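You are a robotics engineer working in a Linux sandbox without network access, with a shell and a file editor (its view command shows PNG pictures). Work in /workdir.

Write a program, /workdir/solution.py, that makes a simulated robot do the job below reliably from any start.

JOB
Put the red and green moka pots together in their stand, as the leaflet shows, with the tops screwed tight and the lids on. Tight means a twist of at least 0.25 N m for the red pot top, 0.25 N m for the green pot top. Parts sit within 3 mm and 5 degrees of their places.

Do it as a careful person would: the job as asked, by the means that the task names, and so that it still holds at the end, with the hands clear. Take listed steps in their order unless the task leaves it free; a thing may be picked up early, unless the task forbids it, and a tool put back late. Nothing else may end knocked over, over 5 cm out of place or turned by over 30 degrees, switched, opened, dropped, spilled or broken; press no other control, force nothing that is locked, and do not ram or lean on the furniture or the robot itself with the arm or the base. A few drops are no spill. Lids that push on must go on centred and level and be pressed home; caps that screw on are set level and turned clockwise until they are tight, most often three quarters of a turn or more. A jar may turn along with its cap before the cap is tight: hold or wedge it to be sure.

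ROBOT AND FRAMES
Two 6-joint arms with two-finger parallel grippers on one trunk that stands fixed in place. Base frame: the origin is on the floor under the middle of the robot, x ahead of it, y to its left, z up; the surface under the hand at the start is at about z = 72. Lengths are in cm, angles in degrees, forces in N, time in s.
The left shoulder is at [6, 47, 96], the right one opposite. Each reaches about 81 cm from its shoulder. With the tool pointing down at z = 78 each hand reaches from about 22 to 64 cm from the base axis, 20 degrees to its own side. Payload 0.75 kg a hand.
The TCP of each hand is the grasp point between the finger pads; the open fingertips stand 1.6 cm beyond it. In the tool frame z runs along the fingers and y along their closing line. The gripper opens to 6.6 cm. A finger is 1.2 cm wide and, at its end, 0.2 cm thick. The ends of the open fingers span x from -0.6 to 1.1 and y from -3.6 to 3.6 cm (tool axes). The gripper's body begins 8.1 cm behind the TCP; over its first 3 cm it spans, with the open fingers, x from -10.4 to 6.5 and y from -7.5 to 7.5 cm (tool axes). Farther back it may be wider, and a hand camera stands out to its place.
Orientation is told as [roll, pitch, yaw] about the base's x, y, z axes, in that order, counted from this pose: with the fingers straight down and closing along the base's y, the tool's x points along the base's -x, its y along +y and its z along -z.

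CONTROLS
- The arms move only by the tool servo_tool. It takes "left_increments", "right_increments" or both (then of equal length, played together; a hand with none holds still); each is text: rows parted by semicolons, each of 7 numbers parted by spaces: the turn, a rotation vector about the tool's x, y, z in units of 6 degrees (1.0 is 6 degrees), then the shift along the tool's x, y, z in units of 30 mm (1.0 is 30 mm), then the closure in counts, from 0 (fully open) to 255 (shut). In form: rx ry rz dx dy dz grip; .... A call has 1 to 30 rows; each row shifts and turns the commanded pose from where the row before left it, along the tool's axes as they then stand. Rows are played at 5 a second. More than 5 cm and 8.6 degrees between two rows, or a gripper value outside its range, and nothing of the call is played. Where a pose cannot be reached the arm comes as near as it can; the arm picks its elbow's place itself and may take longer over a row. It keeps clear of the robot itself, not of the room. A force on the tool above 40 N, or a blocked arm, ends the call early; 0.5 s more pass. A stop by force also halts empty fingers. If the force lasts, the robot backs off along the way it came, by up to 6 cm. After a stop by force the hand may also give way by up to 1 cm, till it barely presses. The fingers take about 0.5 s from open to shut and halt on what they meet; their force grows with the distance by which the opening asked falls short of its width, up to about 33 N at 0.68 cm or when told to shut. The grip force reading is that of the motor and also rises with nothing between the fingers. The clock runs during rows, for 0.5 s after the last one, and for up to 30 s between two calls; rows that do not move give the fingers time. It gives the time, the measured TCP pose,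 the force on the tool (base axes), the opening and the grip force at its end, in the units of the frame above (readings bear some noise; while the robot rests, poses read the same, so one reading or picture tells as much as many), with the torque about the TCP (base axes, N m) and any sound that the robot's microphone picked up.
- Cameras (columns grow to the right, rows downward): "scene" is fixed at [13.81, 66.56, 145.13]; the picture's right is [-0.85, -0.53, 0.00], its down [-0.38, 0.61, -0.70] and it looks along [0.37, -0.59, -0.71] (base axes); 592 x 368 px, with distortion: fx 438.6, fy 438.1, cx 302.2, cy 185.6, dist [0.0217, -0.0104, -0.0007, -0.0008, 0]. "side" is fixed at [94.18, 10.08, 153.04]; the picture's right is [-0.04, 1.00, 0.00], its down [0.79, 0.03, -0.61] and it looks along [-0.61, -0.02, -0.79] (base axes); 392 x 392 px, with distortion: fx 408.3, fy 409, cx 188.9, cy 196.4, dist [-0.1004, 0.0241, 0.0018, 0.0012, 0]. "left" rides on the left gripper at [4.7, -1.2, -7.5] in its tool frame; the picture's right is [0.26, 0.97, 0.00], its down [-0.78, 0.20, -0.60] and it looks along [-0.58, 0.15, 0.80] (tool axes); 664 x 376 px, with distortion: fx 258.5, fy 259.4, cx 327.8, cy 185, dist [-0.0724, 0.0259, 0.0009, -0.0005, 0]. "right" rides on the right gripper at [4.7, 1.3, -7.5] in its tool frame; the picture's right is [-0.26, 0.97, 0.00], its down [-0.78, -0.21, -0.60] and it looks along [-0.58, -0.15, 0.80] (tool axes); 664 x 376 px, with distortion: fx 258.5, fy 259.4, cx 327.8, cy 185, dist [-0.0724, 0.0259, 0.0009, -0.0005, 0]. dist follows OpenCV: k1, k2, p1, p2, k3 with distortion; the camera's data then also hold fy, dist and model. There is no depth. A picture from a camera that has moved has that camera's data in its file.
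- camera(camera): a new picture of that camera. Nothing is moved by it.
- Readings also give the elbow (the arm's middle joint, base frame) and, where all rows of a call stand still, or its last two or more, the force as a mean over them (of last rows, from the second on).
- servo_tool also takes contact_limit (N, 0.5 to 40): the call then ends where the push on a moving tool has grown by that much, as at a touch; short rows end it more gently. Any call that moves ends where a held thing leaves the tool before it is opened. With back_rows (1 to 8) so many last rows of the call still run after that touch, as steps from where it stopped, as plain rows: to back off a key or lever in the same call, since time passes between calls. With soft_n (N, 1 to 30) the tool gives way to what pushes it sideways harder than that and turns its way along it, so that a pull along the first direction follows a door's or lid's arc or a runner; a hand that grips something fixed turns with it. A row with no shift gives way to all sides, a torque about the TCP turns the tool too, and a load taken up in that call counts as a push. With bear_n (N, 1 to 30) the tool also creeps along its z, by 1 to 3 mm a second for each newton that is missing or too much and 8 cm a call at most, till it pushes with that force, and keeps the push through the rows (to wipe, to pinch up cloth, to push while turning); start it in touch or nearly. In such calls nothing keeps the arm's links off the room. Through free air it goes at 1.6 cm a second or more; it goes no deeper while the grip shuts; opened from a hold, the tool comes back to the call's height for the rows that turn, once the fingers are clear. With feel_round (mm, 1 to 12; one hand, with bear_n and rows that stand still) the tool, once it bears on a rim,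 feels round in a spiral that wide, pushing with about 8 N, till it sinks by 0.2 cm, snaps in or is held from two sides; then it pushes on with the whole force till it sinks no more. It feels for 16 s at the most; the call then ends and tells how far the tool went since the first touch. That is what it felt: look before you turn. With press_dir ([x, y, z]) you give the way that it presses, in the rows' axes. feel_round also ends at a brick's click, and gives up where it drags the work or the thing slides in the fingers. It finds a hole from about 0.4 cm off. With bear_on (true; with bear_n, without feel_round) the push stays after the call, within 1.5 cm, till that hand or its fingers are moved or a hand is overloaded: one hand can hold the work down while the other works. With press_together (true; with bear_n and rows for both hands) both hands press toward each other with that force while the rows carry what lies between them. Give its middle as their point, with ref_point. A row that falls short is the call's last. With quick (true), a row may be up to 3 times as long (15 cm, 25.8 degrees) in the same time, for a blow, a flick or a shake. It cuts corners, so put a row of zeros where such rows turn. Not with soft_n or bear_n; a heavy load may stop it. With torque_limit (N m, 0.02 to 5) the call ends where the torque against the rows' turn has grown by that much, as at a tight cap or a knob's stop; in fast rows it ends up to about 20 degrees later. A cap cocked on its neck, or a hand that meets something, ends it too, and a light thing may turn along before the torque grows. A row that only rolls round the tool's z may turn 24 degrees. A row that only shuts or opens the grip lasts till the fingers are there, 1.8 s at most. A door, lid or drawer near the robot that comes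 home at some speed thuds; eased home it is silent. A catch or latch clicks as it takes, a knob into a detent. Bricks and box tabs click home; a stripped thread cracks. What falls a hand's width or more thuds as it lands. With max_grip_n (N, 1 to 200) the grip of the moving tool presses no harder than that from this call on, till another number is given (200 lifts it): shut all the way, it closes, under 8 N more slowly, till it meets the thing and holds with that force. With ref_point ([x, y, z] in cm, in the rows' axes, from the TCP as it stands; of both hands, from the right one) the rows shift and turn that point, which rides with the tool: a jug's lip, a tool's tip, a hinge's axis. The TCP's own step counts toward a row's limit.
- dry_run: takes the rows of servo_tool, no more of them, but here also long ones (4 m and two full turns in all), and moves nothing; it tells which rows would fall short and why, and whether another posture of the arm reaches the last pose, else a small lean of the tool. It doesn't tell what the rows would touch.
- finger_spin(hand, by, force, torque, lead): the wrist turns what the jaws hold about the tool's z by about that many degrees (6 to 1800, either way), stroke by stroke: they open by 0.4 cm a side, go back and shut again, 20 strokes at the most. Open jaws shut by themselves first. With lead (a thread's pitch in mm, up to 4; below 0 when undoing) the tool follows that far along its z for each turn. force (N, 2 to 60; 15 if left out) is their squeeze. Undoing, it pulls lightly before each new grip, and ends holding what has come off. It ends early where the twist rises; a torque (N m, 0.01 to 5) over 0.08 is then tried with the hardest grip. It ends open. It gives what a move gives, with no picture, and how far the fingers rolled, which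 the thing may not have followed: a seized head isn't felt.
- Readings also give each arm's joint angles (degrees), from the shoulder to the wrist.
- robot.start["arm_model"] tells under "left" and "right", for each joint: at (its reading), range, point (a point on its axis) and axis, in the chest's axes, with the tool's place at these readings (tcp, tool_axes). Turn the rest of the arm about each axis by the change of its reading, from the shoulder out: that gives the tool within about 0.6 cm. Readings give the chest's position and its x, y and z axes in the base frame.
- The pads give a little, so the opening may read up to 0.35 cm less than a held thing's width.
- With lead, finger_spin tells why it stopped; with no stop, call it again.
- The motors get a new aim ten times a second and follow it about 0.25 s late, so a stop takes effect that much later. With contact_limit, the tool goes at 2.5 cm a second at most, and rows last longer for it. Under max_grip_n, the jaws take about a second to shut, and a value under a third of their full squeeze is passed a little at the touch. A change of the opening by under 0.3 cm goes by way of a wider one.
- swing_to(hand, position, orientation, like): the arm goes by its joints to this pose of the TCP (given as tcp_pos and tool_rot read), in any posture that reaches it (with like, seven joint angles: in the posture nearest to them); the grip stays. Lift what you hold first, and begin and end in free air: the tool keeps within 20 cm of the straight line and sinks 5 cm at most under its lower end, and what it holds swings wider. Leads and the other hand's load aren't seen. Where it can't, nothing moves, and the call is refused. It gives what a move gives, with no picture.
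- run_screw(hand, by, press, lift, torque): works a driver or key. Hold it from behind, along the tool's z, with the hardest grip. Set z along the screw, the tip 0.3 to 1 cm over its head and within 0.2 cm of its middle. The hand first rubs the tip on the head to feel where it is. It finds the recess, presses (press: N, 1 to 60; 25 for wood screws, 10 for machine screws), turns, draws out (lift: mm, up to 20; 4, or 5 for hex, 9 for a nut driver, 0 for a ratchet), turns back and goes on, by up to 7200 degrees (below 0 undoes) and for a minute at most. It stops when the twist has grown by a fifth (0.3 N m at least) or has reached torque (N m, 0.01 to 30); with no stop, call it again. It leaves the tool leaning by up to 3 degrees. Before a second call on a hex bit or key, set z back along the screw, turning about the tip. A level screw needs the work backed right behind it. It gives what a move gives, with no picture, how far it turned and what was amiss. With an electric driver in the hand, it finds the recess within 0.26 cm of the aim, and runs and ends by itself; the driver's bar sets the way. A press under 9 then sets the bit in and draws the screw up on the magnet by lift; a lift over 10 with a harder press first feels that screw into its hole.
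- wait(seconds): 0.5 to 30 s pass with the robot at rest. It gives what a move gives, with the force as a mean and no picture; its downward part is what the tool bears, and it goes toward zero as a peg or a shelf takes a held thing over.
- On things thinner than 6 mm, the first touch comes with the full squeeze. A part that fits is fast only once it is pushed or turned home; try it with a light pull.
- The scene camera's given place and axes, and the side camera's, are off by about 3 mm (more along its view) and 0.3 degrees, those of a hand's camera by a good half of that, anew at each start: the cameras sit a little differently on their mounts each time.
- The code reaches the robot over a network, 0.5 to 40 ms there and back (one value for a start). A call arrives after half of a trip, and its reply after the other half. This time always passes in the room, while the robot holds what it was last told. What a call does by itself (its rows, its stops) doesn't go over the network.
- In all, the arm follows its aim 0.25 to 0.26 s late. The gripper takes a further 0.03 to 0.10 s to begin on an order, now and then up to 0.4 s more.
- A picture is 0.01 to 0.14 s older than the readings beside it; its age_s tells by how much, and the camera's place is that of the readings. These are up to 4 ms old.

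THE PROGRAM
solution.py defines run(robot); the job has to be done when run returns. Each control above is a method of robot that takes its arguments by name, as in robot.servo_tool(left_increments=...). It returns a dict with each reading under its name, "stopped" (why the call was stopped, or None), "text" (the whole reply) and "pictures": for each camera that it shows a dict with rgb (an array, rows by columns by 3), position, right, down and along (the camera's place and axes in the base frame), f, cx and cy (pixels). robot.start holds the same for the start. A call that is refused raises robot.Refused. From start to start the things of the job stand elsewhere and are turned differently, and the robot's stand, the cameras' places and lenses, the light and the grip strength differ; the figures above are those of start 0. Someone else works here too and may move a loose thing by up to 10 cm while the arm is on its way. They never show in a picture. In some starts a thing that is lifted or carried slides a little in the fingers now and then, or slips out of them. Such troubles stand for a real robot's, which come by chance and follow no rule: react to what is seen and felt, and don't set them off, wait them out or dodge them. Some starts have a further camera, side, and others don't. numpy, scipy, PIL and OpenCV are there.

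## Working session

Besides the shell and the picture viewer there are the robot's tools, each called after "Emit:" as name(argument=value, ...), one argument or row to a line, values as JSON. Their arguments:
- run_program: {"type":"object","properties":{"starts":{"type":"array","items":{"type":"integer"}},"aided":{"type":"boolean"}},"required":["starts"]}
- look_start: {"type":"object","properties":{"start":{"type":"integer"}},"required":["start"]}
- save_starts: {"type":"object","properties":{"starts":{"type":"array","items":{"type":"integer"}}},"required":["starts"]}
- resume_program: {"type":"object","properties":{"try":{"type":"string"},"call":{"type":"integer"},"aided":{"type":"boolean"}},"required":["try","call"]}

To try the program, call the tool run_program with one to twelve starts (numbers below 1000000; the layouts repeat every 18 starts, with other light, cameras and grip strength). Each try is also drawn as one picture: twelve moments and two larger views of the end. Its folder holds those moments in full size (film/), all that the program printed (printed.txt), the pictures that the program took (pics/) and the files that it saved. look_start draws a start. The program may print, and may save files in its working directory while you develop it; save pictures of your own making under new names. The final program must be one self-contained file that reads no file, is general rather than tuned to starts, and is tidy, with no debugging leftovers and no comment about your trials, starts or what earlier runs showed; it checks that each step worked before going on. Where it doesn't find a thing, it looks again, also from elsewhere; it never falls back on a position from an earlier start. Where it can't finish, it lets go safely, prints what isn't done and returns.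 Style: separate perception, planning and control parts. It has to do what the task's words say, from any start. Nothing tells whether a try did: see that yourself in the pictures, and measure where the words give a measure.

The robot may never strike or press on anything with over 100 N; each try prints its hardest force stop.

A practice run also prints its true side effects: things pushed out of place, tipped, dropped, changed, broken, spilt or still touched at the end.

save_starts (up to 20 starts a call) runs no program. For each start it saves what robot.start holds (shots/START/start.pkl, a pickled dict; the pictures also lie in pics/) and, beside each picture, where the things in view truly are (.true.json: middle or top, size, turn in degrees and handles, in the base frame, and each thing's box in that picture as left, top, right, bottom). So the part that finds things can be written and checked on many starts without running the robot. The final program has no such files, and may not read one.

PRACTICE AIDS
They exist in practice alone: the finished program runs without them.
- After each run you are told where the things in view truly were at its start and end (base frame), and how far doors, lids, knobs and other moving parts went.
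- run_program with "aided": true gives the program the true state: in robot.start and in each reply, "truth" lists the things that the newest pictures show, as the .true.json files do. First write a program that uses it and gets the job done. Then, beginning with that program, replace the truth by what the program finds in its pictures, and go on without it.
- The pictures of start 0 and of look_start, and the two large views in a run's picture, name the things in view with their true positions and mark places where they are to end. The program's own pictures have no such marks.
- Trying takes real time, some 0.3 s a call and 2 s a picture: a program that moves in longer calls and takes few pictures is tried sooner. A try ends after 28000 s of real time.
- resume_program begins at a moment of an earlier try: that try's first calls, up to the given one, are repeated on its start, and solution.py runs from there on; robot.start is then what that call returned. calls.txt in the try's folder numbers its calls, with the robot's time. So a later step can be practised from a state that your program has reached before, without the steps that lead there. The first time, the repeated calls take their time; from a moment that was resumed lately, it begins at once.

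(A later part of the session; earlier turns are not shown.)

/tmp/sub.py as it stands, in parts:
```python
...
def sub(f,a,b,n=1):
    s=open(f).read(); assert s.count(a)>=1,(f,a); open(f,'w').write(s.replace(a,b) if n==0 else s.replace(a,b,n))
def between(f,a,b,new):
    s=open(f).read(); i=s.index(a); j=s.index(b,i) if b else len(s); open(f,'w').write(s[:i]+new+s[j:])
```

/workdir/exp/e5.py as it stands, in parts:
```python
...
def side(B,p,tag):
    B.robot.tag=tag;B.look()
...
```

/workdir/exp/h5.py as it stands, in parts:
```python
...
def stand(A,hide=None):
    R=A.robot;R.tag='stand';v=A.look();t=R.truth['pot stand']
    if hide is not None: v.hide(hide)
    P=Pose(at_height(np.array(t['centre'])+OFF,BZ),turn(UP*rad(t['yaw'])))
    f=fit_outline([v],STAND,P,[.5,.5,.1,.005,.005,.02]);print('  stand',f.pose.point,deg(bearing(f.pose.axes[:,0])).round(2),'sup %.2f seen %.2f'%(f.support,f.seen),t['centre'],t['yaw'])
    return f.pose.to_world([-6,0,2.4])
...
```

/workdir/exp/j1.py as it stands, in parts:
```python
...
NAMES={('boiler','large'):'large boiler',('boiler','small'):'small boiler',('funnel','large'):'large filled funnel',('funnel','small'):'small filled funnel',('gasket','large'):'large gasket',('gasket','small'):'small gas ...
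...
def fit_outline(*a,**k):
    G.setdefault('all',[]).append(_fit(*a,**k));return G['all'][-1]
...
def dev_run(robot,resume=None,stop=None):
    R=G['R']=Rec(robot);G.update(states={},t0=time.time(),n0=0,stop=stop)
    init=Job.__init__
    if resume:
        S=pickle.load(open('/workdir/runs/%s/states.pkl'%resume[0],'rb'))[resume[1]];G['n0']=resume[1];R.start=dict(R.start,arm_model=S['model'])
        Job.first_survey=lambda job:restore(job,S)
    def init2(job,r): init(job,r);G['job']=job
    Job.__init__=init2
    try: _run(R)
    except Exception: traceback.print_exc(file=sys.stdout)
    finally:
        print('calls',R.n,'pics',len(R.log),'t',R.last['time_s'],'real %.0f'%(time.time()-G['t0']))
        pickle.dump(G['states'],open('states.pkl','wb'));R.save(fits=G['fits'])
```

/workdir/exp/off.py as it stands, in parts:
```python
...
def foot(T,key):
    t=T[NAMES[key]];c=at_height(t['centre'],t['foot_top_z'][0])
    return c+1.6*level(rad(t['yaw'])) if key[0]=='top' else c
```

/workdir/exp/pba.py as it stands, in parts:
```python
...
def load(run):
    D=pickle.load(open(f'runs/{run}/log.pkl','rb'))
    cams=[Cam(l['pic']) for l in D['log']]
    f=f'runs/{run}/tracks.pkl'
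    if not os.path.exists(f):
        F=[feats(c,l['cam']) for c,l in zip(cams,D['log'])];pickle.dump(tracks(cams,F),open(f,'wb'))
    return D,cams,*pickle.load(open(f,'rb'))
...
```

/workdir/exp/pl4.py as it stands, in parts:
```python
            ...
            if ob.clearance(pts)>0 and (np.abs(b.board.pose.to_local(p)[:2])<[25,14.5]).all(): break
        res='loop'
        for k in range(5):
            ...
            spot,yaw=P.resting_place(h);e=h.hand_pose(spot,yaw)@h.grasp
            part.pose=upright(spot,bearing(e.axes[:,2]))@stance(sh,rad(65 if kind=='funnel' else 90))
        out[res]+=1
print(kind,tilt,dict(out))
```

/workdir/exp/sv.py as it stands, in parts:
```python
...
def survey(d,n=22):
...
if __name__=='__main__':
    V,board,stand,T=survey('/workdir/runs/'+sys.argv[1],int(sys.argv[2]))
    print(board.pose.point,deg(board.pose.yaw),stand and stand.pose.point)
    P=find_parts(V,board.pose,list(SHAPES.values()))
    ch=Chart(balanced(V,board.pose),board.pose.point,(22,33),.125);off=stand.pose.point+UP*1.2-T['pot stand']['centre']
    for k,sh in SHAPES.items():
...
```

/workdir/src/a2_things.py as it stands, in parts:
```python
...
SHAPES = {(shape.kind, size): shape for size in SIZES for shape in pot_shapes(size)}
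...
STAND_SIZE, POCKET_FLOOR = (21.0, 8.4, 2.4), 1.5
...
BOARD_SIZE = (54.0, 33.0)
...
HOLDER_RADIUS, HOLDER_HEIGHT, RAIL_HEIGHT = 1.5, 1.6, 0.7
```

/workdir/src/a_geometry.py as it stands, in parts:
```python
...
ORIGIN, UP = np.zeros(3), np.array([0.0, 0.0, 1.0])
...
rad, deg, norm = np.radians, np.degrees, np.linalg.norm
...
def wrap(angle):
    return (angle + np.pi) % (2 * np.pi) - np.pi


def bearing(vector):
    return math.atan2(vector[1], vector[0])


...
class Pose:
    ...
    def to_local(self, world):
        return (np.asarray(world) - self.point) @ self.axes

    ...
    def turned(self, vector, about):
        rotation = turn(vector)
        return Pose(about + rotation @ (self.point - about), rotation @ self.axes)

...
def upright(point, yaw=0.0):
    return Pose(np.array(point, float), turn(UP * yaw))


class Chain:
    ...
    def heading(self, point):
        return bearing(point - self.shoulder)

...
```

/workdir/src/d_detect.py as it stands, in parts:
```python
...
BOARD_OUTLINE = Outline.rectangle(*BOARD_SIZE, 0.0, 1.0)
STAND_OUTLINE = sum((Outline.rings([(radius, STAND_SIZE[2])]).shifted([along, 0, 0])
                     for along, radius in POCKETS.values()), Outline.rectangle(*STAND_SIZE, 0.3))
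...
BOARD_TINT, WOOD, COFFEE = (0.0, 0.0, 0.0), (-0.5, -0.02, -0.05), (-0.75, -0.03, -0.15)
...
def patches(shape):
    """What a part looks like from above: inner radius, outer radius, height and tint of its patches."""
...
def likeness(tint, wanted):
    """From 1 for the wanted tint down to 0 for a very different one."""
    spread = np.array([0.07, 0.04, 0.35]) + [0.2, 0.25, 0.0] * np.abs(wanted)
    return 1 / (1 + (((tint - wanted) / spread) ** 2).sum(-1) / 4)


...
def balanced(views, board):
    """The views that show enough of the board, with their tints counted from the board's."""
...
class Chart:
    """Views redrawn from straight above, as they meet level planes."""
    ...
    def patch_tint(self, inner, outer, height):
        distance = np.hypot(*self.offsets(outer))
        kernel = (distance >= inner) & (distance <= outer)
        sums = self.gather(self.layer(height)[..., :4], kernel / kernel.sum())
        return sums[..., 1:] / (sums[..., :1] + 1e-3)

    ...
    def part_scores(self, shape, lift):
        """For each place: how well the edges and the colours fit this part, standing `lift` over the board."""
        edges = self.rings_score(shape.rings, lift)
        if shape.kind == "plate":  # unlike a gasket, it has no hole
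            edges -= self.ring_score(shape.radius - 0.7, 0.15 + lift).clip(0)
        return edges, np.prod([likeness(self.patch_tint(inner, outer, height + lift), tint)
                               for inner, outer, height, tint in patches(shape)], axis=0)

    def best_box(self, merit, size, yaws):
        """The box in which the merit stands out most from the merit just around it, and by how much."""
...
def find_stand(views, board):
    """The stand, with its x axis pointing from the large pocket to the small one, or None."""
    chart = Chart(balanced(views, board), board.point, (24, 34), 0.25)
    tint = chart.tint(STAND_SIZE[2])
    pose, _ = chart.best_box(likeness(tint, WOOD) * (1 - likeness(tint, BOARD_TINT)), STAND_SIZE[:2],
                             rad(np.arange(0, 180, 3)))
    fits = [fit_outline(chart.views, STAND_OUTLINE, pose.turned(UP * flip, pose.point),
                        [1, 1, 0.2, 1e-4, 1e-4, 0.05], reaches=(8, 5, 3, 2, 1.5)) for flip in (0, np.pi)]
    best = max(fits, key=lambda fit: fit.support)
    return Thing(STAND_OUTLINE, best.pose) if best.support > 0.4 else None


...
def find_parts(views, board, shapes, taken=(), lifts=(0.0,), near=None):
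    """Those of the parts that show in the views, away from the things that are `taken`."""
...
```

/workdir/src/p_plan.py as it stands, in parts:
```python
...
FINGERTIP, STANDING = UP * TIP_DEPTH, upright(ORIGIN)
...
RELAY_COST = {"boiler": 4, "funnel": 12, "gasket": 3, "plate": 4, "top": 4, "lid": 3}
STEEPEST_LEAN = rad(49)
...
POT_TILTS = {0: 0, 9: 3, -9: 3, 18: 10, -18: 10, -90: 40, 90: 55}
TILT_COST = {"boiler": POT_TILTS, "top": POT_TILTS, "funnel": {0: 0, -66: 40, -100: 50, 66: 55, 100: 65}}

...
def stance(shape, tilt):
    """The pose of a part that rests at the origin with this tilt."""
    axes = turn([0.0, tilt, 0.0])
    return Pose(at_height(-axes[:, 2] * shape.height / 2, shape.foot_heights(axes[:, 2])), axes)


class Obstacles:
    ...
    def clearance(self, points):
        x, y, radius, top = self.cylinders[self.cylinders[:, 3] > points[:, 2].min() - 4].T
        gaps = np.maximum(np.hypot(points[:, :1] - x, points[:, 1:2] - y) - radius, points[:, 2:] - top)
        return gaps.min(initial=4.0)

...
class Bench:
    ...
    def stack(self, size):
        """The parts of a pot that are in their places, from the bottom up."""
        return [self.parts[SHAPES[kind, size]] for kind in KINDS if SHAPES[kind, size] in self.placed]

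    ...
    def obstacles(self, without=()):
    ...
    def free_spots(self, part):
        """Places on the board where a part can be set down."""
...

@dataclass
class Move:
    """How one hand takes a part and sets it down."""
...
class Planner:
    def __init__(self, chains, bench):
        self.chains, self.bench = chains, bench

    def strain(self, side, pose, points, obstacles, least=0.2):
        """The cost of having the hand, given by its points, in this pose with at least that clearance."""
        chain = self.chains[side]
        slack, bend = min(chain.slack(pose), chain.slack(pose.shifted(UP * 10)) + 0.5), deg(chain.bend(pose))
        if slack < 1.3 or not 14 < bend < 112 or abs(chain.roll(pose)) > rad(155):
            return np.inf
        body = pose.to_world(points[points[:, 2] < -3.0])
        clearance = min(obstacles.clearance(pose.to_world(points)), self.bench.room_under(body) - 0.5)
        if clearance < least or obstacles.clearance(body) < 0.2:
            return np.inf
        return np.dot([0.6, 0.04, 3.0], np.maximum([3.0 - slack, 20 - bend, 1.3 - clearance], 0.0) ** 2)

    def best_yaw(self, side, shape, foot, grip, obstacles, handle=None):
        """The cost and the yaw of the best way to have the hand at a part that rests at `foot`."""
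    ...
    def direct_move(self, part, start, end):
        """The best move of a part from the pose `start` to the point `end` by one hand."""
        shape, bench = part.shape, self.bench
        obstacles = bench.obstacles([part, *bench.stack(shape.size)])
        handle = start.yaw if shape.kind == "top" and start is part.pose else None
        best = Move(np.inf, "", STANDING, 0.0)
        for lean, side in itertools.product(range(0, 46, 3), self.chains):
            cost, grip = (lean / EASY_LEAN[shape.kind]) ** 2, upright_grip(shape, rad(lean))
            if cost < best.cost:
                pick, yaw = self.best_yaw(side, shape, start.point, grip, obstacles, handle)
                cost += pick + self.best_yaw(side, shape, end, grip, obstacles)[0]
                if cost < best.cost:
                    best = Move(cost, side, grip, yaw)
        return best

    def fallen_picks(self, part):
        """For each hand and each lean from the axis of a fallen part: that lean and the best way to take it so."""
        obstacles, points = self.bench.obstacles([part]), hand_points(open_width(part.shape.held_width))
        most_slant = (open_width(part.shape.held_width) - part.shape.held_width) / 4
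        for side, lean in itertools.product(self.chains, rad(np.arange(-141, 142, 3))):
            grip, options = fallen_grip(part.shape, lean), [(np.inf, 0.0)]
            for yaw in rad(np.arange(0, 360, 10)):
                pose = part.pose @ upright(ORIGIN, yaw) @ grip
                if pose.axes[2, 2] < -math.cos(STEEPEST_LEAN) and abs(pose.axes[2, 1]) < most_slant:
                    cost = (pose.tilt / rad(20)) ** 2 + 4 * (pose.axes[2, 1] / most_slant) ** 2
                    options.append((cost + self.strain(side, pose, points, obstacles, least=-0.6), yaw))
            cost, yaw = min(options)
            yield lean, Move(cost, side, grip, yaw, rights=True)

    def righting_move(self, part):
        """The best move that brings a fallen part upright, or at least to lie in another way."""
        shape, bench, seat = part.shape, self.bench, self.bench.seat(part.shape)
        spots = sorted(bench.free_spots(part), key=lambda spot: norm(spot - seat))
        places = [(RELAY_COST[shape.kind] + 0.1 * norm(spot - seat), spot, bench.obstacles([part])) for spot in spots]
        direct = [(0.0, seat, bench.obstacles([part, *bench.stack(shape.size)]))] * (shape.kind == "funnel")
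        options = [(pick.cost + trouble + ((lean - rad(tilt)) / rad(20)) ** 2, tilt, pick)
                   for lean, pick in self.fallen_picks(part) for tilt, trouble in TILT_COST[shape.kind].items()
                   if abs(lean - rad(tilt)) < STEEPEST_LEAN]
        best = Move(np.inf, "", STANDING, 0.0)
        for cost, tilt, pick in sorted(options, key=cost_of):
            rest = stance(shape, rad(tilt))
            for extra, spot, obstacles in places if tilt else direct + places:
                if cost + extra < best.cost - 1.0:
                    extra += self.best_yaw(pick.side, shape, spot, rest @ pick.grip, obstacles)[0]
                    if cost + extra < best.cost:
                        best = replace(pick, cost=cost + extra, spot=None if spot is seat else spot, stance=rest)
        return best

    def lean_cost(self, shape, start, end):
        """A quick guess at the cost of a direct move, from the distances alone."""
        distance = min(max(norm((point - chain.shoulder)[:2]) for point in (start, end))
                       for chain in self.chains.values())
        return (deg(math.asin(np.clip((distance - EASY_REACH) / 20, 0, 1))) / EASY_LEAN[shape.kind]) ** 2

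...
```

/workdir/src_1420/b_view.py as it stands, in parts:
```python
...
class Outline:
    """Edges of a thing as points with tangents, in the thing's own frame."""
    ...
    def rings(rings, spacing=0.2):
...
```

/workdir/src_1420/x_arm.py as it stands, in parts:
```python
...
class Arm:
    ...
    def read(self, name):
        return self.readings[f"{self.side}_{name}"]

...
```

View /workdir/v/m.png

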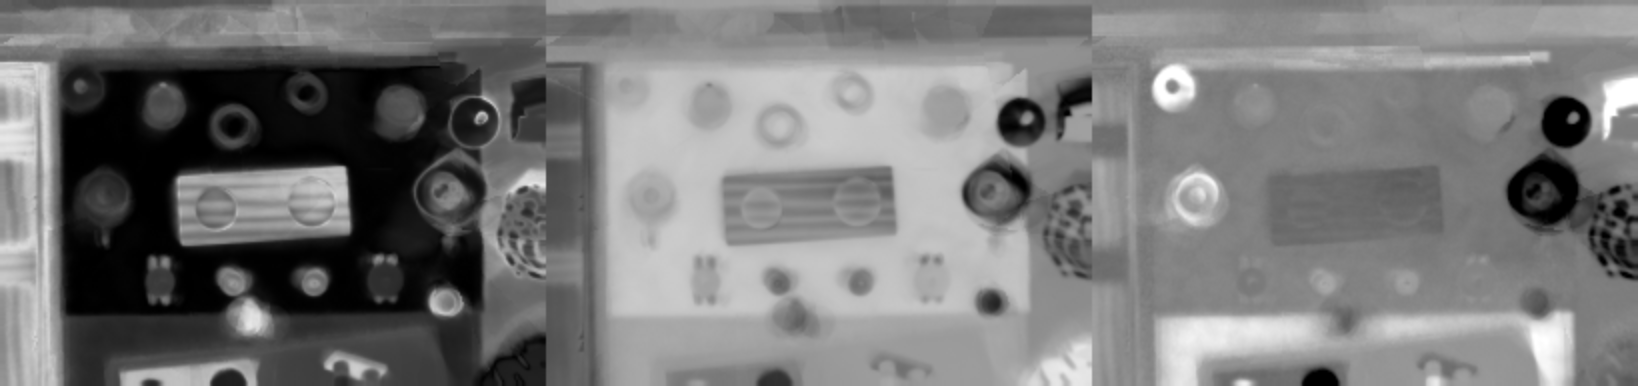

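```bash
cd /workdir; python3 - <<'E'
import sys;sys.path.insert(0,'exp')
from sub import *
f='src/d_detect.py'
sub(f,'''    pose, _ = chart.best_box(likeness(tint, WOOD) * (1 - likeness(tint, BOARD_TINT)), STAND_SIZE[:2],
                             rad(np.arange(0, 180, 3)))
''','''    on_board = (np.abs(board.to_local(chart.grid))[..., :2] < np.divide(BOARD_SIZE, 2)).all(2)
    pose, _ = chart.best_box(on_board * likeness(tint, WOOD) * (1 - likeness(tint, BOARD_TINT)), STAND_SIZE[:2],
                             rad(np.arange(0, 180, 3)))
''')
E
cd exp; cat > sv3.py <<'E'
from sv import *
ds=[d for p in sys.argv[3:] for d in sorted(glob.glob('/workdir/runs/'+p+'*')) if os.path.exists(d+'/states.pkl')]
for d in ds[int(sys.argv[1])::int(sys.argv[2])]:
    o='/tmp/mg_%s.pkl'%os.path.basename(d)
    if os.path.exists(o): continue
    try: V,board,stand,T=survey(d)
    except Exception as e: print(d,repr(e));continue
    if not stand: print(d,'NO STAND');continue
    P=find_parts(V,board.pose,list(SHAPES.values()));r={}
    ch=Chart(balanced(V,board.pose),board.pose.point,(22,33),.125)
    r['stand']=[fit_outline(ch.views,STAND_OUTLINE,stand.pose.turned(UP*fl,stand.pose.point),[1,1,.2,1e-4,1e-4,.05],(3,2,1.5)).support for fl in(0,np.pi)]
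    r['board']=fit_outline(V,BOARD_OUTLINE,board.pose,[1,1,.3,1e-4,1e-4,.03],(3,2)).support
    off=T and stand.pose.point+UP*1.2-T['pot stand']['centre']
    for k,sh in SHAPES.items():
        if sh not in P: print(d,'MISSING',k)
        if sh not in P and not T: continue
        f=foot(T,k)+off if T else P[sh].pose.point;lift=RAIL_HEIGHT*(k[0]=='plate');e,c=ch.part_scores(sh,lift);m=norm((ch.grid-f)[...,:2],axis=2)<.8;i=np.unravel_index((e*m).argmax(),e.shape)
        fit=fit_outline(ch.views,Outline.rings(sh.rings),upright(ch.grid[i]+UP*lift),[0.3, 0.3, 0.02, 1e-4, 1e-4, 1e-4], reaches=(3, 2, 1.5))
        r[k]=dict(err=norm(P[sh].pose.point-f) if sh in P else 99,e=e[i],c=c[i],s=fit.support,tint=[ch.patch_tint(a,b,h+lift)[i] for a,b,h,_ in patches(sh)],yaw=T and k[0]=='top' and sh in P and deg(wrap(P[sh].pose.yaw-np.pi-rad(T[NAMES[k]]['yaw']))))
    pickle.dump(r,open(o,'wb'))
E
ls -d ../runs/*/states.pkl | wc -l; ls -d ../runs/*/log.pkl | cut -c9-11 | uniq -c | tr '\n' ' '; df -h /workdir | tail -1
export OMP_NUM_THREADS=1 OPENBLAS_NUM_THREADS=1; (python3 sv3.py 0 2 02 03 > /tmp/sv_a.txt 2>&1 &) ; (python3 sv3.py 1 2 02 03 > /tmp/sv_b.txt 2>&1 &) ; cd ..; for s in 133 134 139; do echo "#### $s"; grep -n 'FUMBLE\|SETBACK\|locate\|^pick' runs/036_start$s/log.txt | cut -c1-220; done
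```

```text
99
      1 003       1 005       1 006       1 007       1 008       1 009       1 010       1 011       1 012       1 013       1 014       1 015       1 016       1 017       9 018      10 019       1 022       2 023       5 026      10 031       8 033       8 034       7 035       8 036 /dev/vda        252G  7.0G   75G   9% /
#### 133
11:pick large boiler left lean 0 yaw -37 cost 0.0 spot None 
29:pick small boiler right lean 12 yaw 47 cost 1.1 spot None 
37:FUMBLE small boiler
39:!! SETBACK 1 DROPPED small boiler | lost small boiler
40:  locate small boiler False 4 pics to 34 [ 46.48 -16.54  75.47] ([43.1, -14.7, 75.8], 90)
41:  locate small boiler False 22 pics to 56 [ 46.48 -16.54  75.47] ([43.1, -14.7, 75.8], 90)
42:  locate_fallen small boiler True 26 pics to 56 [ 42.55 -14.62  75.63] tilt 90 ([43.1, -14.7, 75.8], 90)
44:pick small boiler right lean 57 yaw 0 cost 18.0 spot [31.82 19.18 73.14] RIGHTS hand tilt 33 stance 9
53:  locate small boiler True 4 pics to 62 [31.45 18.88 73.14] ([32.1, 18.9, 75.9], 0)
55:pick small boiler left lean 0 yaw -48 cost 0.0 spot None 
64:!! SETBACK 2 the small boiler slipped in the fingers | lost small boiler
65:  locate small boiler True 4 pics to 69 [31.07 19.18 73.15] ([31.7, 19.1, 75.9], 0)
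67:pick small boiler left lean 0 yaw -48 cost 0.0 spot None 
85:pick large funnel left lean 12 yaw -39 cost 0.7 spot None 
93:FUMBLE large funnel
95:!! SETBACK 1 DROPPED large funnel | lost large funnel
96:  locate large funnel False 4 pics to 80 [54.46 10.35 75.42] ([53.1, 9.0, 74.7], 65)
97:  locate large funnel False 22 pics to 102 [54.46 10.35 75.42] ([53.1, 9.0, 74.7], 65)
98:  locate_fallen large funnel True 26 pics to 102 [52.57  9.14 74.74] tilt 66 ([53.1, 9.0, 74.7], 65)
100:pick large funnel left lean 42 yaw 0 cost 10.2 spot None RIGHTS hand tilt 24 stance 0
115:pick small funnel left lean 3 yaw 18 cost 0.4 spot None 
123:FUMBLE small funnel
125:!! SETBACK 1 DROPPED small funnel | lost small funnel
126:  locate small funnel False 4 pics to 113 [45.37 16.89 82.08] ([50.9, 22.5, 75.5], 180)
127:  locate small funnel False 22 pics to 135 [45.37 16.89 82.08] ([50.9, 22.5, 75.5], 180)
128:  locate_fallen small funnel True 26 pics to 135 [50.34 22.67 75.48] tilt 180 ([50.9, 22.5, 75.5], 180)
130:pick small funnel  lean 180 yaw 0 cost inf spot None 
#### 134
11:pick large boiler left lean 0 yaw -42 cost 0.0 spot None 
29:pick small boiler left lean 0 yaw -63 cost 0.1 spot None 
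37:FUMBLE small boiler
39:!! SETBACK 1 DROPPED small boiler | lost small boiler
40:  locate small boiler True 4 pics to 34 [54.67 31.31 73.18] ([54.6, 31.3, 75.9], 0)
42:pick small boiler left lean 0 yaw -18 cost 0.1 spot None 
60:pick large funnel left lean 27 yaw -41 cost 4.5 spot None 
68:FUMBLE large funnel
70:!! SETBACK 1 DROPPED large funnel | lost large funnel
71:  locate large funnel False 4 pics to 45 [53.7  10.08 78.49] ([50.2, 11.5, 74.7], 65)
72:  locate large funnel False 22 pics to 67 [53.7  10.08 78.49] ([50.2, 11.5, 74.7], 65)
73:  locate_fallen large funnel True 26 pics to 67 [50.34 11.4  74.74] tilt 65 ([50.2, 11.5, 74.7], 65)
75:pick large funnel  lean 180 yaw 0 cost inf spot None 
#### 139
2:pick large boiler left lean 0 yaw -42 cost 0.0 spot None 
10:FUMBLE large boiler
12:!! SETBACK 1 DROPPED large boiler | lost large boiler
13:  locate large boiler True 4 pics to 28 [49.49 30.77 73.42] ([49.9, 30.0, 76.7], 8)
15:pick large boiler left lean 0 yaw -20 cost 0.0 spot None 
33:pick small boiler left lean 0 yaw -64 cost 0.0 spot None 
51:pick large funnel left lean 12 yaw -38 cost 0.7 spot None 
59:FUMBLE large funnel
61:!! SETBACK 1 DROPPED large funnel | lost large funnel
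62:  locate large funnel True 4 pics to 43 [40.58 18.74 75.92] ([40.8, 18.3, 78.4], 0)
64:pick large funnel left lean 0 yaw -39 cost 0.0 spot None 
67:pick small funnel right lean 21 yaw 50 cost 2.3 spot None 
75:FUMBLE small funnel
77:!! SETBACK 1 DROPPED small funnel | lost small funnel
78:  locate small funnel False 4 pics to 51 [42.7   3.86 80.53] ([45.4, -4.7, 75.5], 180)
79:  locate small funnel False 22 pics to 73 [42.7   3.86 80.53] ([45.4, -4.7, 75.5], 180)
80:  locate_fallen small funnel True 26 pics to 73 [45.51 -4.36 75.83] tilt 180 ([45.4, -4.7, 75.5], 180)
82:pick small funnel  lean 180 yaw 0 cost inf spot None 
```

```bash
cd /workdir; for s in 132 135 137 138; do echo "#### $s"; grep -n 'FUMBLE\|locate.*True\|locate_f\|^pick.*RIGHTS' runs/036_start$s/log.txt | cut -c1-160 | head -24; done; sed -n 55,66p runs/036_start133/log.txt | cut -c1-220; echo; sed -n '/RIGHTS/,$p' runs/036_start135/log.txt | grep -A4 'pick small funnel.*RIGHTS' | head -24 | cut -c1-200
```

```text
#### 132
14:  locate large boiler True 4 pics to 29 [37.19 22.68 73.29] ([36.9, 23.1, 76.3], 0)
42:FUMBLE small boiler
45:  locate small boiler True 4 pics to 40 [32.3  25.21 73.28] ([32.0, 25.5, 75.9], 0)
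73:FUMBLE large funnel
78:  locate_fallen large funnel True 26 pics to 73 [47.97 -5.51 74.84] tilt 66 ([48.0, -5.1, 74.7], 65)
80:pick large funnel right lean -81 yaw 170 cost 56.6 spot [30.68 -2.58 73.26] RIGHTS hand tilt 17 stance 66
91:  locate_fallen large funnel True 26 pics to 101 [30.67 -2.35 74.87] tilt 65 ([30.7, -2.2, 74.7], 65)
94:pick large funnel left lean 48 yaw 10 cost 12.1 spot None RIGHTS hand tilt 19 stance 0
117:FUMBLE small funnel
122:  locate_fallen small funnel True 26 pics to 134 [46.63  6.23 74.63] tilt 66 ([46.5, 6.7, 74.6], 65)
124:pick small funnel left lean 30 yaw 0 cost 6.0 spot None RIGHTS hand tilt 36 stance 0
148:FUMBLE small top
151:  locate small top True 4 pics to 145 [ 28.4  -15.67  73.27] ([30.1, -15.9, 76.4], 0)
#### 135
19:FUMBLE large boiler
22:  locate large boiler True 4 pics to 30 [38.63 32.6  73.32] ([39.0, 32.1, 76.3], 0)
68:FUMBLE large funnel
73:  locate_fallen large funnel True 26 pics to 67 [50.07 14.59 74.87] tilt 65 ([50.3, 14.0, 74.7], 65)
75:pick large funnel left lean 30 yaw 20 cost 11.4 spot None RIGHTS hand tilt 38 stance 0
99:FUMBLE small funnel
102:  locate small funnel True 4 pics to 78 [44.23  0.25 75.71] ([52.7, -5.7, 74.6], 65)
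109:  locate_fallen small funnel True 26 pics to 106 [52.71 -5.19 74.77] tilt 67 ([52.7, -5.7, 74.6], 65)
111:pick small funnel right lean -36 yaw 160 cost 31.3 spot None RIGHTS hand tilt 35 stance 0
117:  locate_fallen small funnel True 22 pics to 128 [52.73 -5.21 74.73] tilt 67 ([52.7, -5.7, 74.6], 65)
119:pick small funnel right lean -39 yaw 160 cost 31.2 spot None RIGHTS hand tilt 31 stance 0
126:  locate_fallen small funnel True 26 pics to 155 [52.74 -5.23 74.7 ] tilt 66 ([52.7, -5.7, 74.6], 65)
128:pick small funnel right lean -33 yaw 160 cost 30.5 spot None RIGHTS hand tilt 36 stance 0
135:  locate_fallen small funnel True 26 pics to 182 [52.73 -5.22 74.72] tilt 67 ([52.7, -5.7, 74.6], 65)
137:pick small funnel right lean -33 yaw 160 cost 30.5 spot None RIGHTS hand tilt 36 stance 0
144:  locate_fallen small funnel True 26 pics to 209 [52.73 -5.24 74.73] tilt 66 ([52.7, -5.7, 74.6], 65)
146:pick small funnel right lean -33 yaw 160 cost 30.6 spot None RIGHTS hand tilt 36 stance 0
153:  locate_fallen small funnel True 26 pics to 236 [52.73 -5.24 74.71] tilt 66 ([52.7, -5.7, 74.6], 65)
155:pick small funnel right lean -39 yaw 160 cost 31.0 spot None RIGHTS hand tilt 31 stance 0
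162:  locate_fallen small funnel True 26 pics to 263 [52.71 -5.24 74.74] tilt 66 ([52.7, -5.7, 74.6], 65)
164:pick small funnel right lean -33 yaw 160 cost 30.8 spot None RIGHTS hand tilt 36 stance 0
171:  locate_fallen small funnel True 26 pics to 290 [52.72 -5.24 74.72] tilt 66 ([52.7, -5.7, 74.6], 65)
173:pick small funnel right lean -33 yaw 160 cost 30.7 spot None RIGHTS hand tilt 36 stance 0
#### 137
10:FUMBLE large boiler
13:  locate large boiler True 4 pics to 28 [39.53 36.34 73.14] ([39.4, 36.6, 76.3], 0)
59:FUMBLE large funnel
62:  locate large funnel True 4 pics to 43 [45.85 14.13 71.93] ([53.0, 15.8, 74.7], 65)
69:  locate_fallen large funnel True 26 pics to 71 [53.11 15.5  74.64] tilt 65 ([53.0, 15.8, 74.7], 65)
71:pick large funnel left lean -36 yaw 200 cost 14.3 spot None RIGHTS hand tilt 33 stance 0
95:FUMBLE small funnel
98:  locate small funnel True 4 pics to 82 [43.25 14.7  71.93] ([54.4, 17.7, 74.6], 65)
105:  locate_fallen small funnel True 26 pics to 110 [54.51 17.45 74.45] tilt 66 ([54.4, 17.7, 74.6], 65)
107:pick small funnel left lean -69 yaw 180 cost 53.8 spot [39.06  2.92 73.13] RIGHTS hand tilt 3 stance 66
118:  locate_fallen small funnel True 26 pics to 138 [39.22  3.06 74.58] tilt 65 ([39.2, 3.3, 74.5], 66)
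121:pick small funnel left lean 36 yaw 0 cost 6.4 spot None RIGHTS hand tilt 29 stance 0
144:FUMBLE large top
149:  locate_fallen large top False 26 pics to 171 [47.32 40.99 80.63] tilt 41 ([46.9, 49.7, 75.8], 37)
151:  locate_fallen large top False 26 pics to 193 [47.32 40.99 80.63] tilt 41 ([46.9, 49.7, 75.8], 37)
#### 138
19:FUMBLE large boiler
22:  locate large boiler True 4 pics to 30 [34.98 23.71 73.09] ([35.4, 23.6, 76.3], 0)
68:FUMBLE large funnel
73:  locate_fallen large funnel True 26 pics to 67 [46.98 14.28 75.25] tilt 44 ([47.4, 14.0, 75.4], 44)
75:pick large funnel left lean -30 yaw 180 cost 3.8 spot None RIGHTS hand tilt 14 stance 0
99:FUMBLE small funnel
104:  locate_fallen small funnel True 26 pics to 100 [52.   24.77 74.36] tilt 65 ([52.5, 24.5, 74.6], 65)
106:pick small funnel left lean 39 yaw 350 cost 13.1 spot None RIGHTS hand tilt 28 stance 0
130:FUMBLE small top
135:  locate_fallen small top True 26 pics to 133 [ 47.49 -16.36  75.74] tilt 89 ([48.5, -15.5, 75.2], 89)
137:pick small top right lean 54 yaw 0 cost 20.5 spot [ 49.17 -14.39  73.07] RIGHTS hand tilt 35 stance 9
146:  locate small top True 4 pics to 139 [ 48.54 -14.33  73.09] ([49.0, -16.2, 76.4], 0)
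pick small boiler left lean 0 yaw -48 cost 0.0 spot None 
  [63 #264] pick/pick_upright small boiler [31.53 18.97 73.17] d [0.07 0.08 0.03] tilt [-0.3  0.1] sup 0.85 seen 1.00  | true [32.1 18.9 73.2] off [-0.57  0.07 -0.03] t0 y-165.0
  settle True 0 [-0.1  -0.09 -3.74] [-0.17 -0.17 -0.04]
  sink left 0.07 10 [ 0.02 -0.04] p [31.53 18.97 77.44] F [0.8, -0.6, 4.2] M [0.13, 0.19, 0.03] w 6.6 0.1
  grip (0.0, 20) p [31.56 18.95 77.43] F [-0.1, -0.3, 5.2] M [-0.07, -0.12, 0.06] w 5.09 19.4 
  [64 #277] measure_hold/measure_hold small boiler [31.53 18.99 73.21] d [0.   0.03 0.04] tilt [-0.3  0.1] sup 0.73 seen 0.83  | true [32.1 18.9 73.2] off [-0.57  0.09  0.01] t0 y-165.0
    grasp [0.05 0.   4.21] [ 0.3 -0.2]
  rise 3 [-0.1   0.1   0.67] 
== step at call 280 t 369 real 207
!! SETBACK 2 the small boiler slipped in the fingers | lost small boiler
  locate small boiler True 4 pics to 69 [31.07 19.18 73.15] ([31.7, 19.1, 75.9], 0)
== step at call 291 t 389 real 217

pick small funnel right lean -36 yaw 160 cost 31.3 spot None RIGHTS hand tilt 35 stance 0
  settle True 0 [ 0.04  0.02 -3.89] [ 0.13  0.15 -0.12]
  sink left 1.08 10 [-0.1  -0.17] p [51.93 -7.48 77.52] F [-8.8, -6.5, 9.0] M [-0.07, 0.39, 0.17] w 5.43 0.9
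  rise 9 [0.08 0.07 3.43] 
!! SETBACK 3 the fingers met something on their way to the small funnel | lost small funnel
--
pick small funnel right lean -39 yaw 160 cost 31.2 spot None RIGHTS hand tilt 31 stance 0
  settle True 1 [ 0.1  -0.08 -3.81] [ 0.06  0.16 -0.22]
  sink left 1.10 13 [-0.09 -0.23] p [51.92 -7.37 77.56] F [-9.7, -6.4, 8.1] M [-0.12, 0.44, 0.13] w 5.41 0.1
  rise 8 [0.11 0.11 2.97] 
!! SETBACK 4 the fingers met something on their way to the small funnel | lost small funnel
--
pick small funnel right lean -33 yaw 160 cost 30.5 spot None RIGHTS hand tilt 36 stance 0
  settle True 1 [ 0.04 -0.06 -3.67] [ 0.25 -0.04 -0.07]
  sink left 1.44 9 [-0.27 -0.14] p [52.04 -7.55 77.83] F [2.1, 0.0, 7.4] M [-0.06, 0.44, 0.12] w 5.42 0.1
  rise 9 [-0.12  0.05  3.1 ] 
!! SETBACK 5 the fingers met something on their way to the small funnel | lost small funnel
--
pick small funnel right lean -33 yaw 160 cost 30.5 spot None RIGHTS hand tilt 36 stance 0
  settle True 1 [ 0.02  0.   -3.81] [0.1  0.09 0.06]
  sink left 1.45 11 [-0.14 -0.1 ] p [51.91 -7.58 77.87] F [-2.4, -1.3, 8.3] M [-0.07, 0.41, 0.14] w 5.4 0.4
  rise 9 [-0.01  0.01  3.36] 
!! SETBACK 6 the fingers met something on their way to the small funnel | lost small funnel
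--
```

```bash
cd /workdir; python3 - <<'E'
import sys;sys.path.insert(0,'exp')
from sub import *
f='src/p_plan.py'
sub(f,'''"funnel": {0: 0, -66: 40, -100: 50, 66: 55, 100: 65}}''','''"funnel": {0: 0, -66: 40, -100: 50, 66: 55, 100: 65, 180: 110}}''')
sub(f,'''        return np.dot([0.6, 0.04, 3.0], np.maximum([3.0 - slack, 20 - bend, 1.3 - clearance], 0.0) ** 2)''',
'''        lacks = np.maximum([3.0 - slack, 20 - bend, 1.3 - clearance, 0.2 - clearance], 0.0)
        return np.dot([0.6, 0.04, 3.0, 300.0], lacks ** 2)''')
sub(f,'rad(np.arange(-141, 142, 3))','rad(np.arange(-141, 220, 3))')
sub(f,'''        spots = sorted(bench.free_spots(part), key=lambda spot: norm(spot - seat))
        places = [(RELAY_COST[shape.kind] + 0.1 * norm(spot - seat), spot, bench.obstacles([part])) for spot in spots]
''','''        others, bowl = bench.obstacles([part]), Outline.rings([(4.0, 1.5), (8.0, 4.0), (11.0, 6.0)], 2.0).points
        places = sorted(((RELAY_COST[shape.kind] + 0.2 * norm(spot - seat) - 2 * others.clearance(spot + bowl), spot, others)
                         for spot in bench.free_spots(part)), key=cost_of)
''')
E
cat /tmp/sv_a.txt /tmp/sv_b.txt; ls /tmp/mg_* | wc -l; cd exp; for a in "top 90" "funnel 65" "funnel 180"; do python3 pl4.py $a; done;  ls /tmp/mg_* | wc -l
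```

```text
2
top 90.0 {'ok1': 79, 'ok2': 15, 'loop': 12, 'none0': 1, 'ok3': 1}
funnel 65.0 {'loop': 6, 'ok2': 39, 'ok1': 61, 'none0': 3, 'ok3': 1}
funnel 180.0 {'ok2': 60, 'ok1': 39, 'ok3': 1, 'loop': 9, 'none0': 1}
24
```

```bash
cd /workdir/exp; python3 - <<'E'
s=open('pl4.py').read()
s=s.replace("res='loop'","res='loop';H=[]").replace("            part.pose=upright(spot,bearing","            H.append('%s c%.0f l%.0f st%.0f %s ax%.0f n%d'%(m.side[0],m.cost,deg(math.atan2(m.grip.axes[0,2],-m.grip.axes[2,2])),deg(math.atan2(m.stance.axes[0,2],m.stance.axes[2,2])),spot[:2].round(),deg(wrap(bearing(e.axes[:,2])-ch[m.side].heading(spot))),len(b.free_spots(part))))\n            part.pose=upright(spot,bearing").replace("        out[res]+=1","        out[res]+=1\n        if res=='loop' and out[res]<5: print(*H[:3],sep=' | ')")
open('pl4.py','w').write(s)
E
for a in "top 90" "funnel 65" ; do python3 pl4.py $a; done;  ls /tmp/mg_* | wc -l
```

```text
l c42 l-90 st-90 [46. 34.] ax-180 n24 | l c42 l-90 st-90 [46. 34.] ax-180 n24 | l c42 l-90 st-90 [46. 34.] ax-180 n24
r c58 l105 st90 [53. -9.] ax0 n26 | r c57 l99 st90 [53. -9.] ax0 n26 | r c57 l99 st90 [53. -9.] ax0 n26
l c42 l-96 st-90 [46. 35.] ax-180 n36 | l c42 l-90 st-90 [46. 35.] ax-180 n36 | l c42 l-90 st-90 [46. 35.] ax-180 n36
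l c43 l-90 st-90 [49. 30.] ax-180 n4 | l c43 l-90 st-90 [49. 30.] ax-180 n4 | l c43 l-90 st-90 [49. 30.] ax-180 n4
top 90.0 {'ok1': 79, 'ok2': 15, 'loop': 12, 'none0': 1, 'ok3': 1}
l c62 l-75 st-66 [50. 11.] ax-140 n32 | l c58 l-66 st-66 [50. 11.] ax-140 n32 | l c58 l-66 st-66 [50. 11.] ax-140 n32
l c58 l-75 st-66 [28. 33.] ax-180 n36 | l c53 l-66 st-66 [28. 33.] ax170 n36 | l c53 l-66 st-66 [28. 33.] ax170 n36
l c56 l-75 st-66 [33. 28.] ax-180 n37 | l c52 l-66 st-66 [33. 28.] ax-180 n37 | l c52 l-66 st-66 [33. 28.] ax-180 n37
l c67 l-72 st-66 [28. 24.] ax-180 n42 | l c55 l-66 st-66 [28. 24.] ax-180 n42 | l c55 l-66 st-66 [28. 24.] ax-180 n42
funnel 65.0 {'loop': 6, 'ok2': 39, 'ok1': 61, 'none0': 3, 'ok3': 1}
37
```

```bash
cd /workdir; python3 - <<'E'
import sys;sys.path.insert(0,'exp')
from sub import *
f='src/p_plan.py'
between(f,'    def righting_move(self, part):','    def lean_cost','''    def righting_places(self, part, tilt):
        """Where a fallen part may be let go at this tilt, in degrees: the trouble, the spot and what is in the way."""
        shape, bench, seat = part.shape, self.bench, self.bench.seat(part.shape)
        others, bowl = bench.obstacles([part]), Outline.rings([(4.0, 1.5), (8.0, 4.0), (11.0, 6.0)], 2.0).points
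        places = [(RELAY_COST[shape.kind] + 0.2 * norm(spot - seat) - 2 * others.clearance(spot + bowl), spot, others)
                  for spot in bench.free_spots(part)
                  if abs(tilt) < 45 or all(norm((spot - former)[:2]) > 8.0 for former in self.lying_places[shape])]
        if shape.kind == "funnel" and not tilt:
            places.append((0.0, None, bench.obstacles([part, *bench.stack(shape.size)])))
        return sorted(places, key=cost_of)

    def righting_move(self, part):
        """The best move that brings a fallen part upright, or at least to lie where it hasn't lain yet."""
        shape, best = part.shape, NO_MOVE
        self.lying_places[shape].append(part.pose.point)
        places = {tilt: self.righting_places(part, tilt) for tilt in TILT_COST[shape.kind]}
        options = [(pick.cost + trouble + ((lean - rad(tilt)) / rad(20)) ** 2, tilt, pick)
                   for lean, pick in self.fallen_picks(part) for tilt, trouble in TILT_COST[shape.kind].items()
                   if abs(lean - rad(tilt)) < STEEPEST_LEAN]
        for cost, tilt, pick in sorted(options, key=cost_of):
            rest = stance(shape, rad(tilt))
            for extra, spot, obstacles in places[tilt]:
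                if cost + extra < best.cost - 1.0:
                    foot = self.bench.seat(shape) if spot is None else spot
                    extra += self.best_yaw(pick.side, shape, foot, rest @ pick.grip, obstacles)[0]
                    if cost + extra < best.cost:
                        best = replace(pick, cost=cost + extra, spot=spot, stance=rest)
        return best

''')
sub(f,'''        self.chains, self.bench = chains, bench
''','''        self.chains, self.bench, self.lying_places = chains, bench, collections.defaultdict(list)
''')
sub(f,'best = Move(np.inf, "", STANDING, 0.0)','best = NO_MOVE')
sub(f,'''@dataclass
class Hold:''','''NO_MOVE = Move(np.inf, "", STANDING, 0.0)


@dataclass
class Hold:''')
E
cd exp; sed -i 's/out\[res\]<5/out[res]<0/' pl4.py; for a in "top 90" "funnel 65" "funnel 180"; do python3 pl4.py $a; done;  ls /tmp/mg_* | wc -l; cat /tmp/sv_?.txt
```

```text
top 90.0 {'ok1': 79, 'ok2': 15, 'ok5': 3, 'none1': 3, 'ok4': 3, 'none0': 2, 'none2': 2, 'none4': 1}
funnel 65.0 {'ok3': 7, 'ok2': 39, 'ok1': 61, 'none0': 3}
funnel 180.0 {'ok2': 60, 'ok1': 39, 'ok3': 10, 'none0': 1}
48
/workdir/runs/020_start16 FileNotFoundError(2, 'No such file or directory')
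/workdir/runs/021_start34 FileNotFoundError(2, 'No such file or directory')
/workdir/runs/024_start36 FileNotFoundError(2, 'No such file or directory')
/workdir/runs/024_start39 FileNotFoundError(2, 'No such file or directory')
/workdir/runs/025_start36 FileNotFoundError(2, 'No such file or directory')
/workdir/runs/025_start52 FileNotFoundError(2, 'No such file or directory')
/workdir/runs/026_start52 FileNotFoundError(2, 'No such file or directory')
/workdir/runs/027_start55 FileNotFoundError(2, 'No such file or directory')
/workdir/runs/027_start57 FileNotFoundError(2, 'No such file or directory')
/workdir/runs/027_start59 FileNotFoundError(2, 'No such file or directory')
/workdir/runs/027_start61 FileNotFoundError(2, 'No such file or directory')
/workdir/runs/028_start72 FileNotFoundError(2, 'No such file or directory')
/workdir/runs/028_start74 FileNotFoundError(2, 'No such file or directory')
/workdir/runs/028_start76 FileNotFoundError(2, 'No such file or directory')
/workdir/runs/028_start78 FileNotFoundError(2, 'No such file or directory')
/workdir/runs/028_start81 FileNotFoundError(2, 'No such file or directory')
/workdir/runs/028_start83 FileNotFoundError(2, 'No such file or directory')
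/workdir/runs/029_start76 FileNotFoundError(2, 'No such file or directory')
/workdir/runs/029_start84 FileNotFoundError(2, 'No such file or directory')
/workdir/runs/029_start86 FileNotFoundError(2, 'No such file or directory')
/workdir/runs/029_start88 FileNotFoundError(2, 'No such file or directory')
/workdir/runs/030_start90 FileNotFoundError(2, 'No such file or directory')
/workdir/runs/030_start92 FileNotFoundError(2, 'No such file or directory')
/workdir/runs/030_start94 FileNotFoundError(2, 'No such file or directory')
/workdir/runs/030_start96 FileNotFoundError(2, 'No such file or directory')
/workdir/runs/030_start98 FileNotFoundError(2, 'No such file or directory')
/workdir/runs/021_start0 FileNotFoundError(2, 'No such file or directory')
/workdir/runs/022_start0 NO STAND
/workdir/runs/024_start38 FileNotFoundError(2, 'No such file or directory')
/workdir/runs/024_start52 FileNotFoundError(2, 'No such file or directory')
/workdir/runs/025_start39 FileNotFoundError(2, 'No such file or directory')
/workdir/runs/027_start54 FileNotFoundError(2, 'No such file or directory')
/workdir/runs/027_start56 FileNotFoundError(2, 'No such file or directory')
/workdir/runs/027_start58 FileNotFoundError(2, 'No such file or directory')
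/workdir/runs/027_start60 FileNotFoundError(2, 'No such file or directory')
/workdir/runs/027_start62 FileNotFoundError(2, 'No such file or directory')
/workdir/runs/028_start73 FileNotFoundError(2, 'No such file or directory')
/workdir/runs/028_start75 FileNotFoundError(2, 'No such file or directory')
/workdir/runs/028_start77 FileNotFoundError(2, 'No such file or directory')
/workdir/runs/028_start79 FileNotFoundError(2, 'No such file or directory')
/workdir/runs/028_start82 FileNotFoundError(2, 'No such file or directory')
/workdir/runs/029_start75 FileNotFoundError(2, 'No such file or directory')
/workdir/runs/029_start78 FileNotFoundError(2, 'No such file or directory')
/workdir/runs/029_start85 FileNotFoundError(2, 'No such file or directory')
/workdir/runs/029_start87 FileNotFoundError(2, 'No such file or directory')
/workdir/runs/029_start89 FileNotFoundError(2, 'No such file or directory')
/workdir/runs/030_start91 FileNotFoundError(2, 'No such file or directory')
/workdir/runs/030_start93 FileNotFoundError(2, 'No such file or directory')
/workdir/runs/030_start95 FileNotFoundError(2, 'No such file or directory')
/workdir/runs/030_start97 FileNotFoundError(2, 'No such file or directory')
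/workdir/runs/030_start99 FileNotFoundError(2, 'No such file or directory')
```

```bash
cd /workdir/exp; cat > mg.py <<'E'
import glob,pickle,numpy as np
np.set_printoptions(precision=2,suppress=True,linewidth=200)
R={f[8:-4].replace('_start','/'):pickle.load(open(f,'rb')) for f in sorted(glob.glob('/tmp/mg_*'))};print(len(R))
def low(f,n=2,sg=1): return ' '.join('%.2f(%s)'%(f(R[k]),k[4:]) for k in sorted(R,key=lambda k:sg*f(R[k]))[:n])+' med %.2f'%np.median([f(r) for r in R.values()])
print('stand',low(lambda r:r['stand'][0]),'| flip gap',low(lambda r:r['stand'][0]-r['stand'][1]),'| board',low(lambda r:r['board']))
for k in [k for k in next(iter(R.values())) if isinstance(k,tuple)]:
    print(k[0],k[1][0],'e*c',low(lambda r:r[k]['e']*r[k]['c']),'| c',low(lambda r:r[k]['c']),'| s',low(lambda r:r[k]['s']),'| err',low(lambda r:r[k]['err'],1,-1),low(lambda r:abs(r[k]['yaw'] or 0),1,-1) if k[0]=='top' else '')
E
python3 mg.py
```

```text
48
stand 0.70(117) 0.73(104) med 0.81 | flip gap 0.17(117) 0.21(39) med 0.25 | board 0.59(136) 0.60(118) med 0.73
boiler l e*c 0.52(136) 0.55(130) med 0.69 | c 0.74(136) 0.79(114) med 0.97 | s 0.41(123) 0.44(135) med 0.56 | err 0.32(130) med 0.13 
funnel l e*c 0.59(130) 0.61(114) med 0.79 | c 0.69(114) 0.79(130) med 0.97 | s 0.69(119) 0.71(125) med 0.84 | err 0.31(122) med 0.13 
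gasket l e*c 0.42(130) 0.44(114) med 0.73 | c 0.56(114) 0.60(134) med 0.88 | s 0.55(117) 0.61(127) med 0.81 | err 0.33(39) med 0.11 
plate l e*c 0.37(130) 0.42(101) med 0.62 | c 0.59(136) 0.63(101) med 0.95 | s 0.61(130) 0.75(125) med 0.83 | err 0.27(117) med 0.13 
top l e*c 0.46(136) 0.47(121) med 0.68 | c 0.58(136) 0.64(138) med 0.87 | s 0.55(118) 0.61(112) med 0.72 | err 0.40(127) med 0.15 5.00(38) med 1.00
lid l e*c 0.41(132) 0.43(39) med 0.70 | c 0.65(132) 0.67(130) med 0.94 | s 0.59(136) 0.59(118) med 0.71 | err 0.44(130) med 0.19 
boiler s e*c 0.52(136) 0.55(130) med 0.71 | c 0.69(136) 0.73(130) med 0.97 | s 0.38(136) 0.39(104) med 0.58 | err 0.44(130) med 0.14 
funnel s e*c 0.55(130) 0.64(136) med 0.80 | c 0.72(136) 0.74(130) med 0.94 | s 0.71(104) 0.76(130) med 0.85 | err 0.40(139) med 0.13 
gasket s e*c 0.49(124) 0.54(136) med 0.75 | c 0.59(136) 0.70(101) med 0.90 | s 0.61(124) 0.64(117) med 0.80 | err 0.28(132) med 0.12 
plate s e*c 0.40(101) 0.43(110) med 0.53 | c 0.69(136) 0.77(114) med 0.96 | s 0.72(118) 0.72(129) med 0.80 | err 0.34(139) med 0.14 
top s e*c 0.42(136) 0.56(38) med 0.70 | c 0.62(136) 0.76(132) med 0.95 | s 0.60(127) 0.61(136) med 0.71 | err 0.32(117) med 0.17 6.00(104) med 1.50
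lid s e*c 0.51(134) 0.56(130) med 0.63 | c 0.87(134) 0.88(136) med 0.99 | s 0.63(118) 0.70(104) med 0.78 | err 0.41(117) med 0.19 
```

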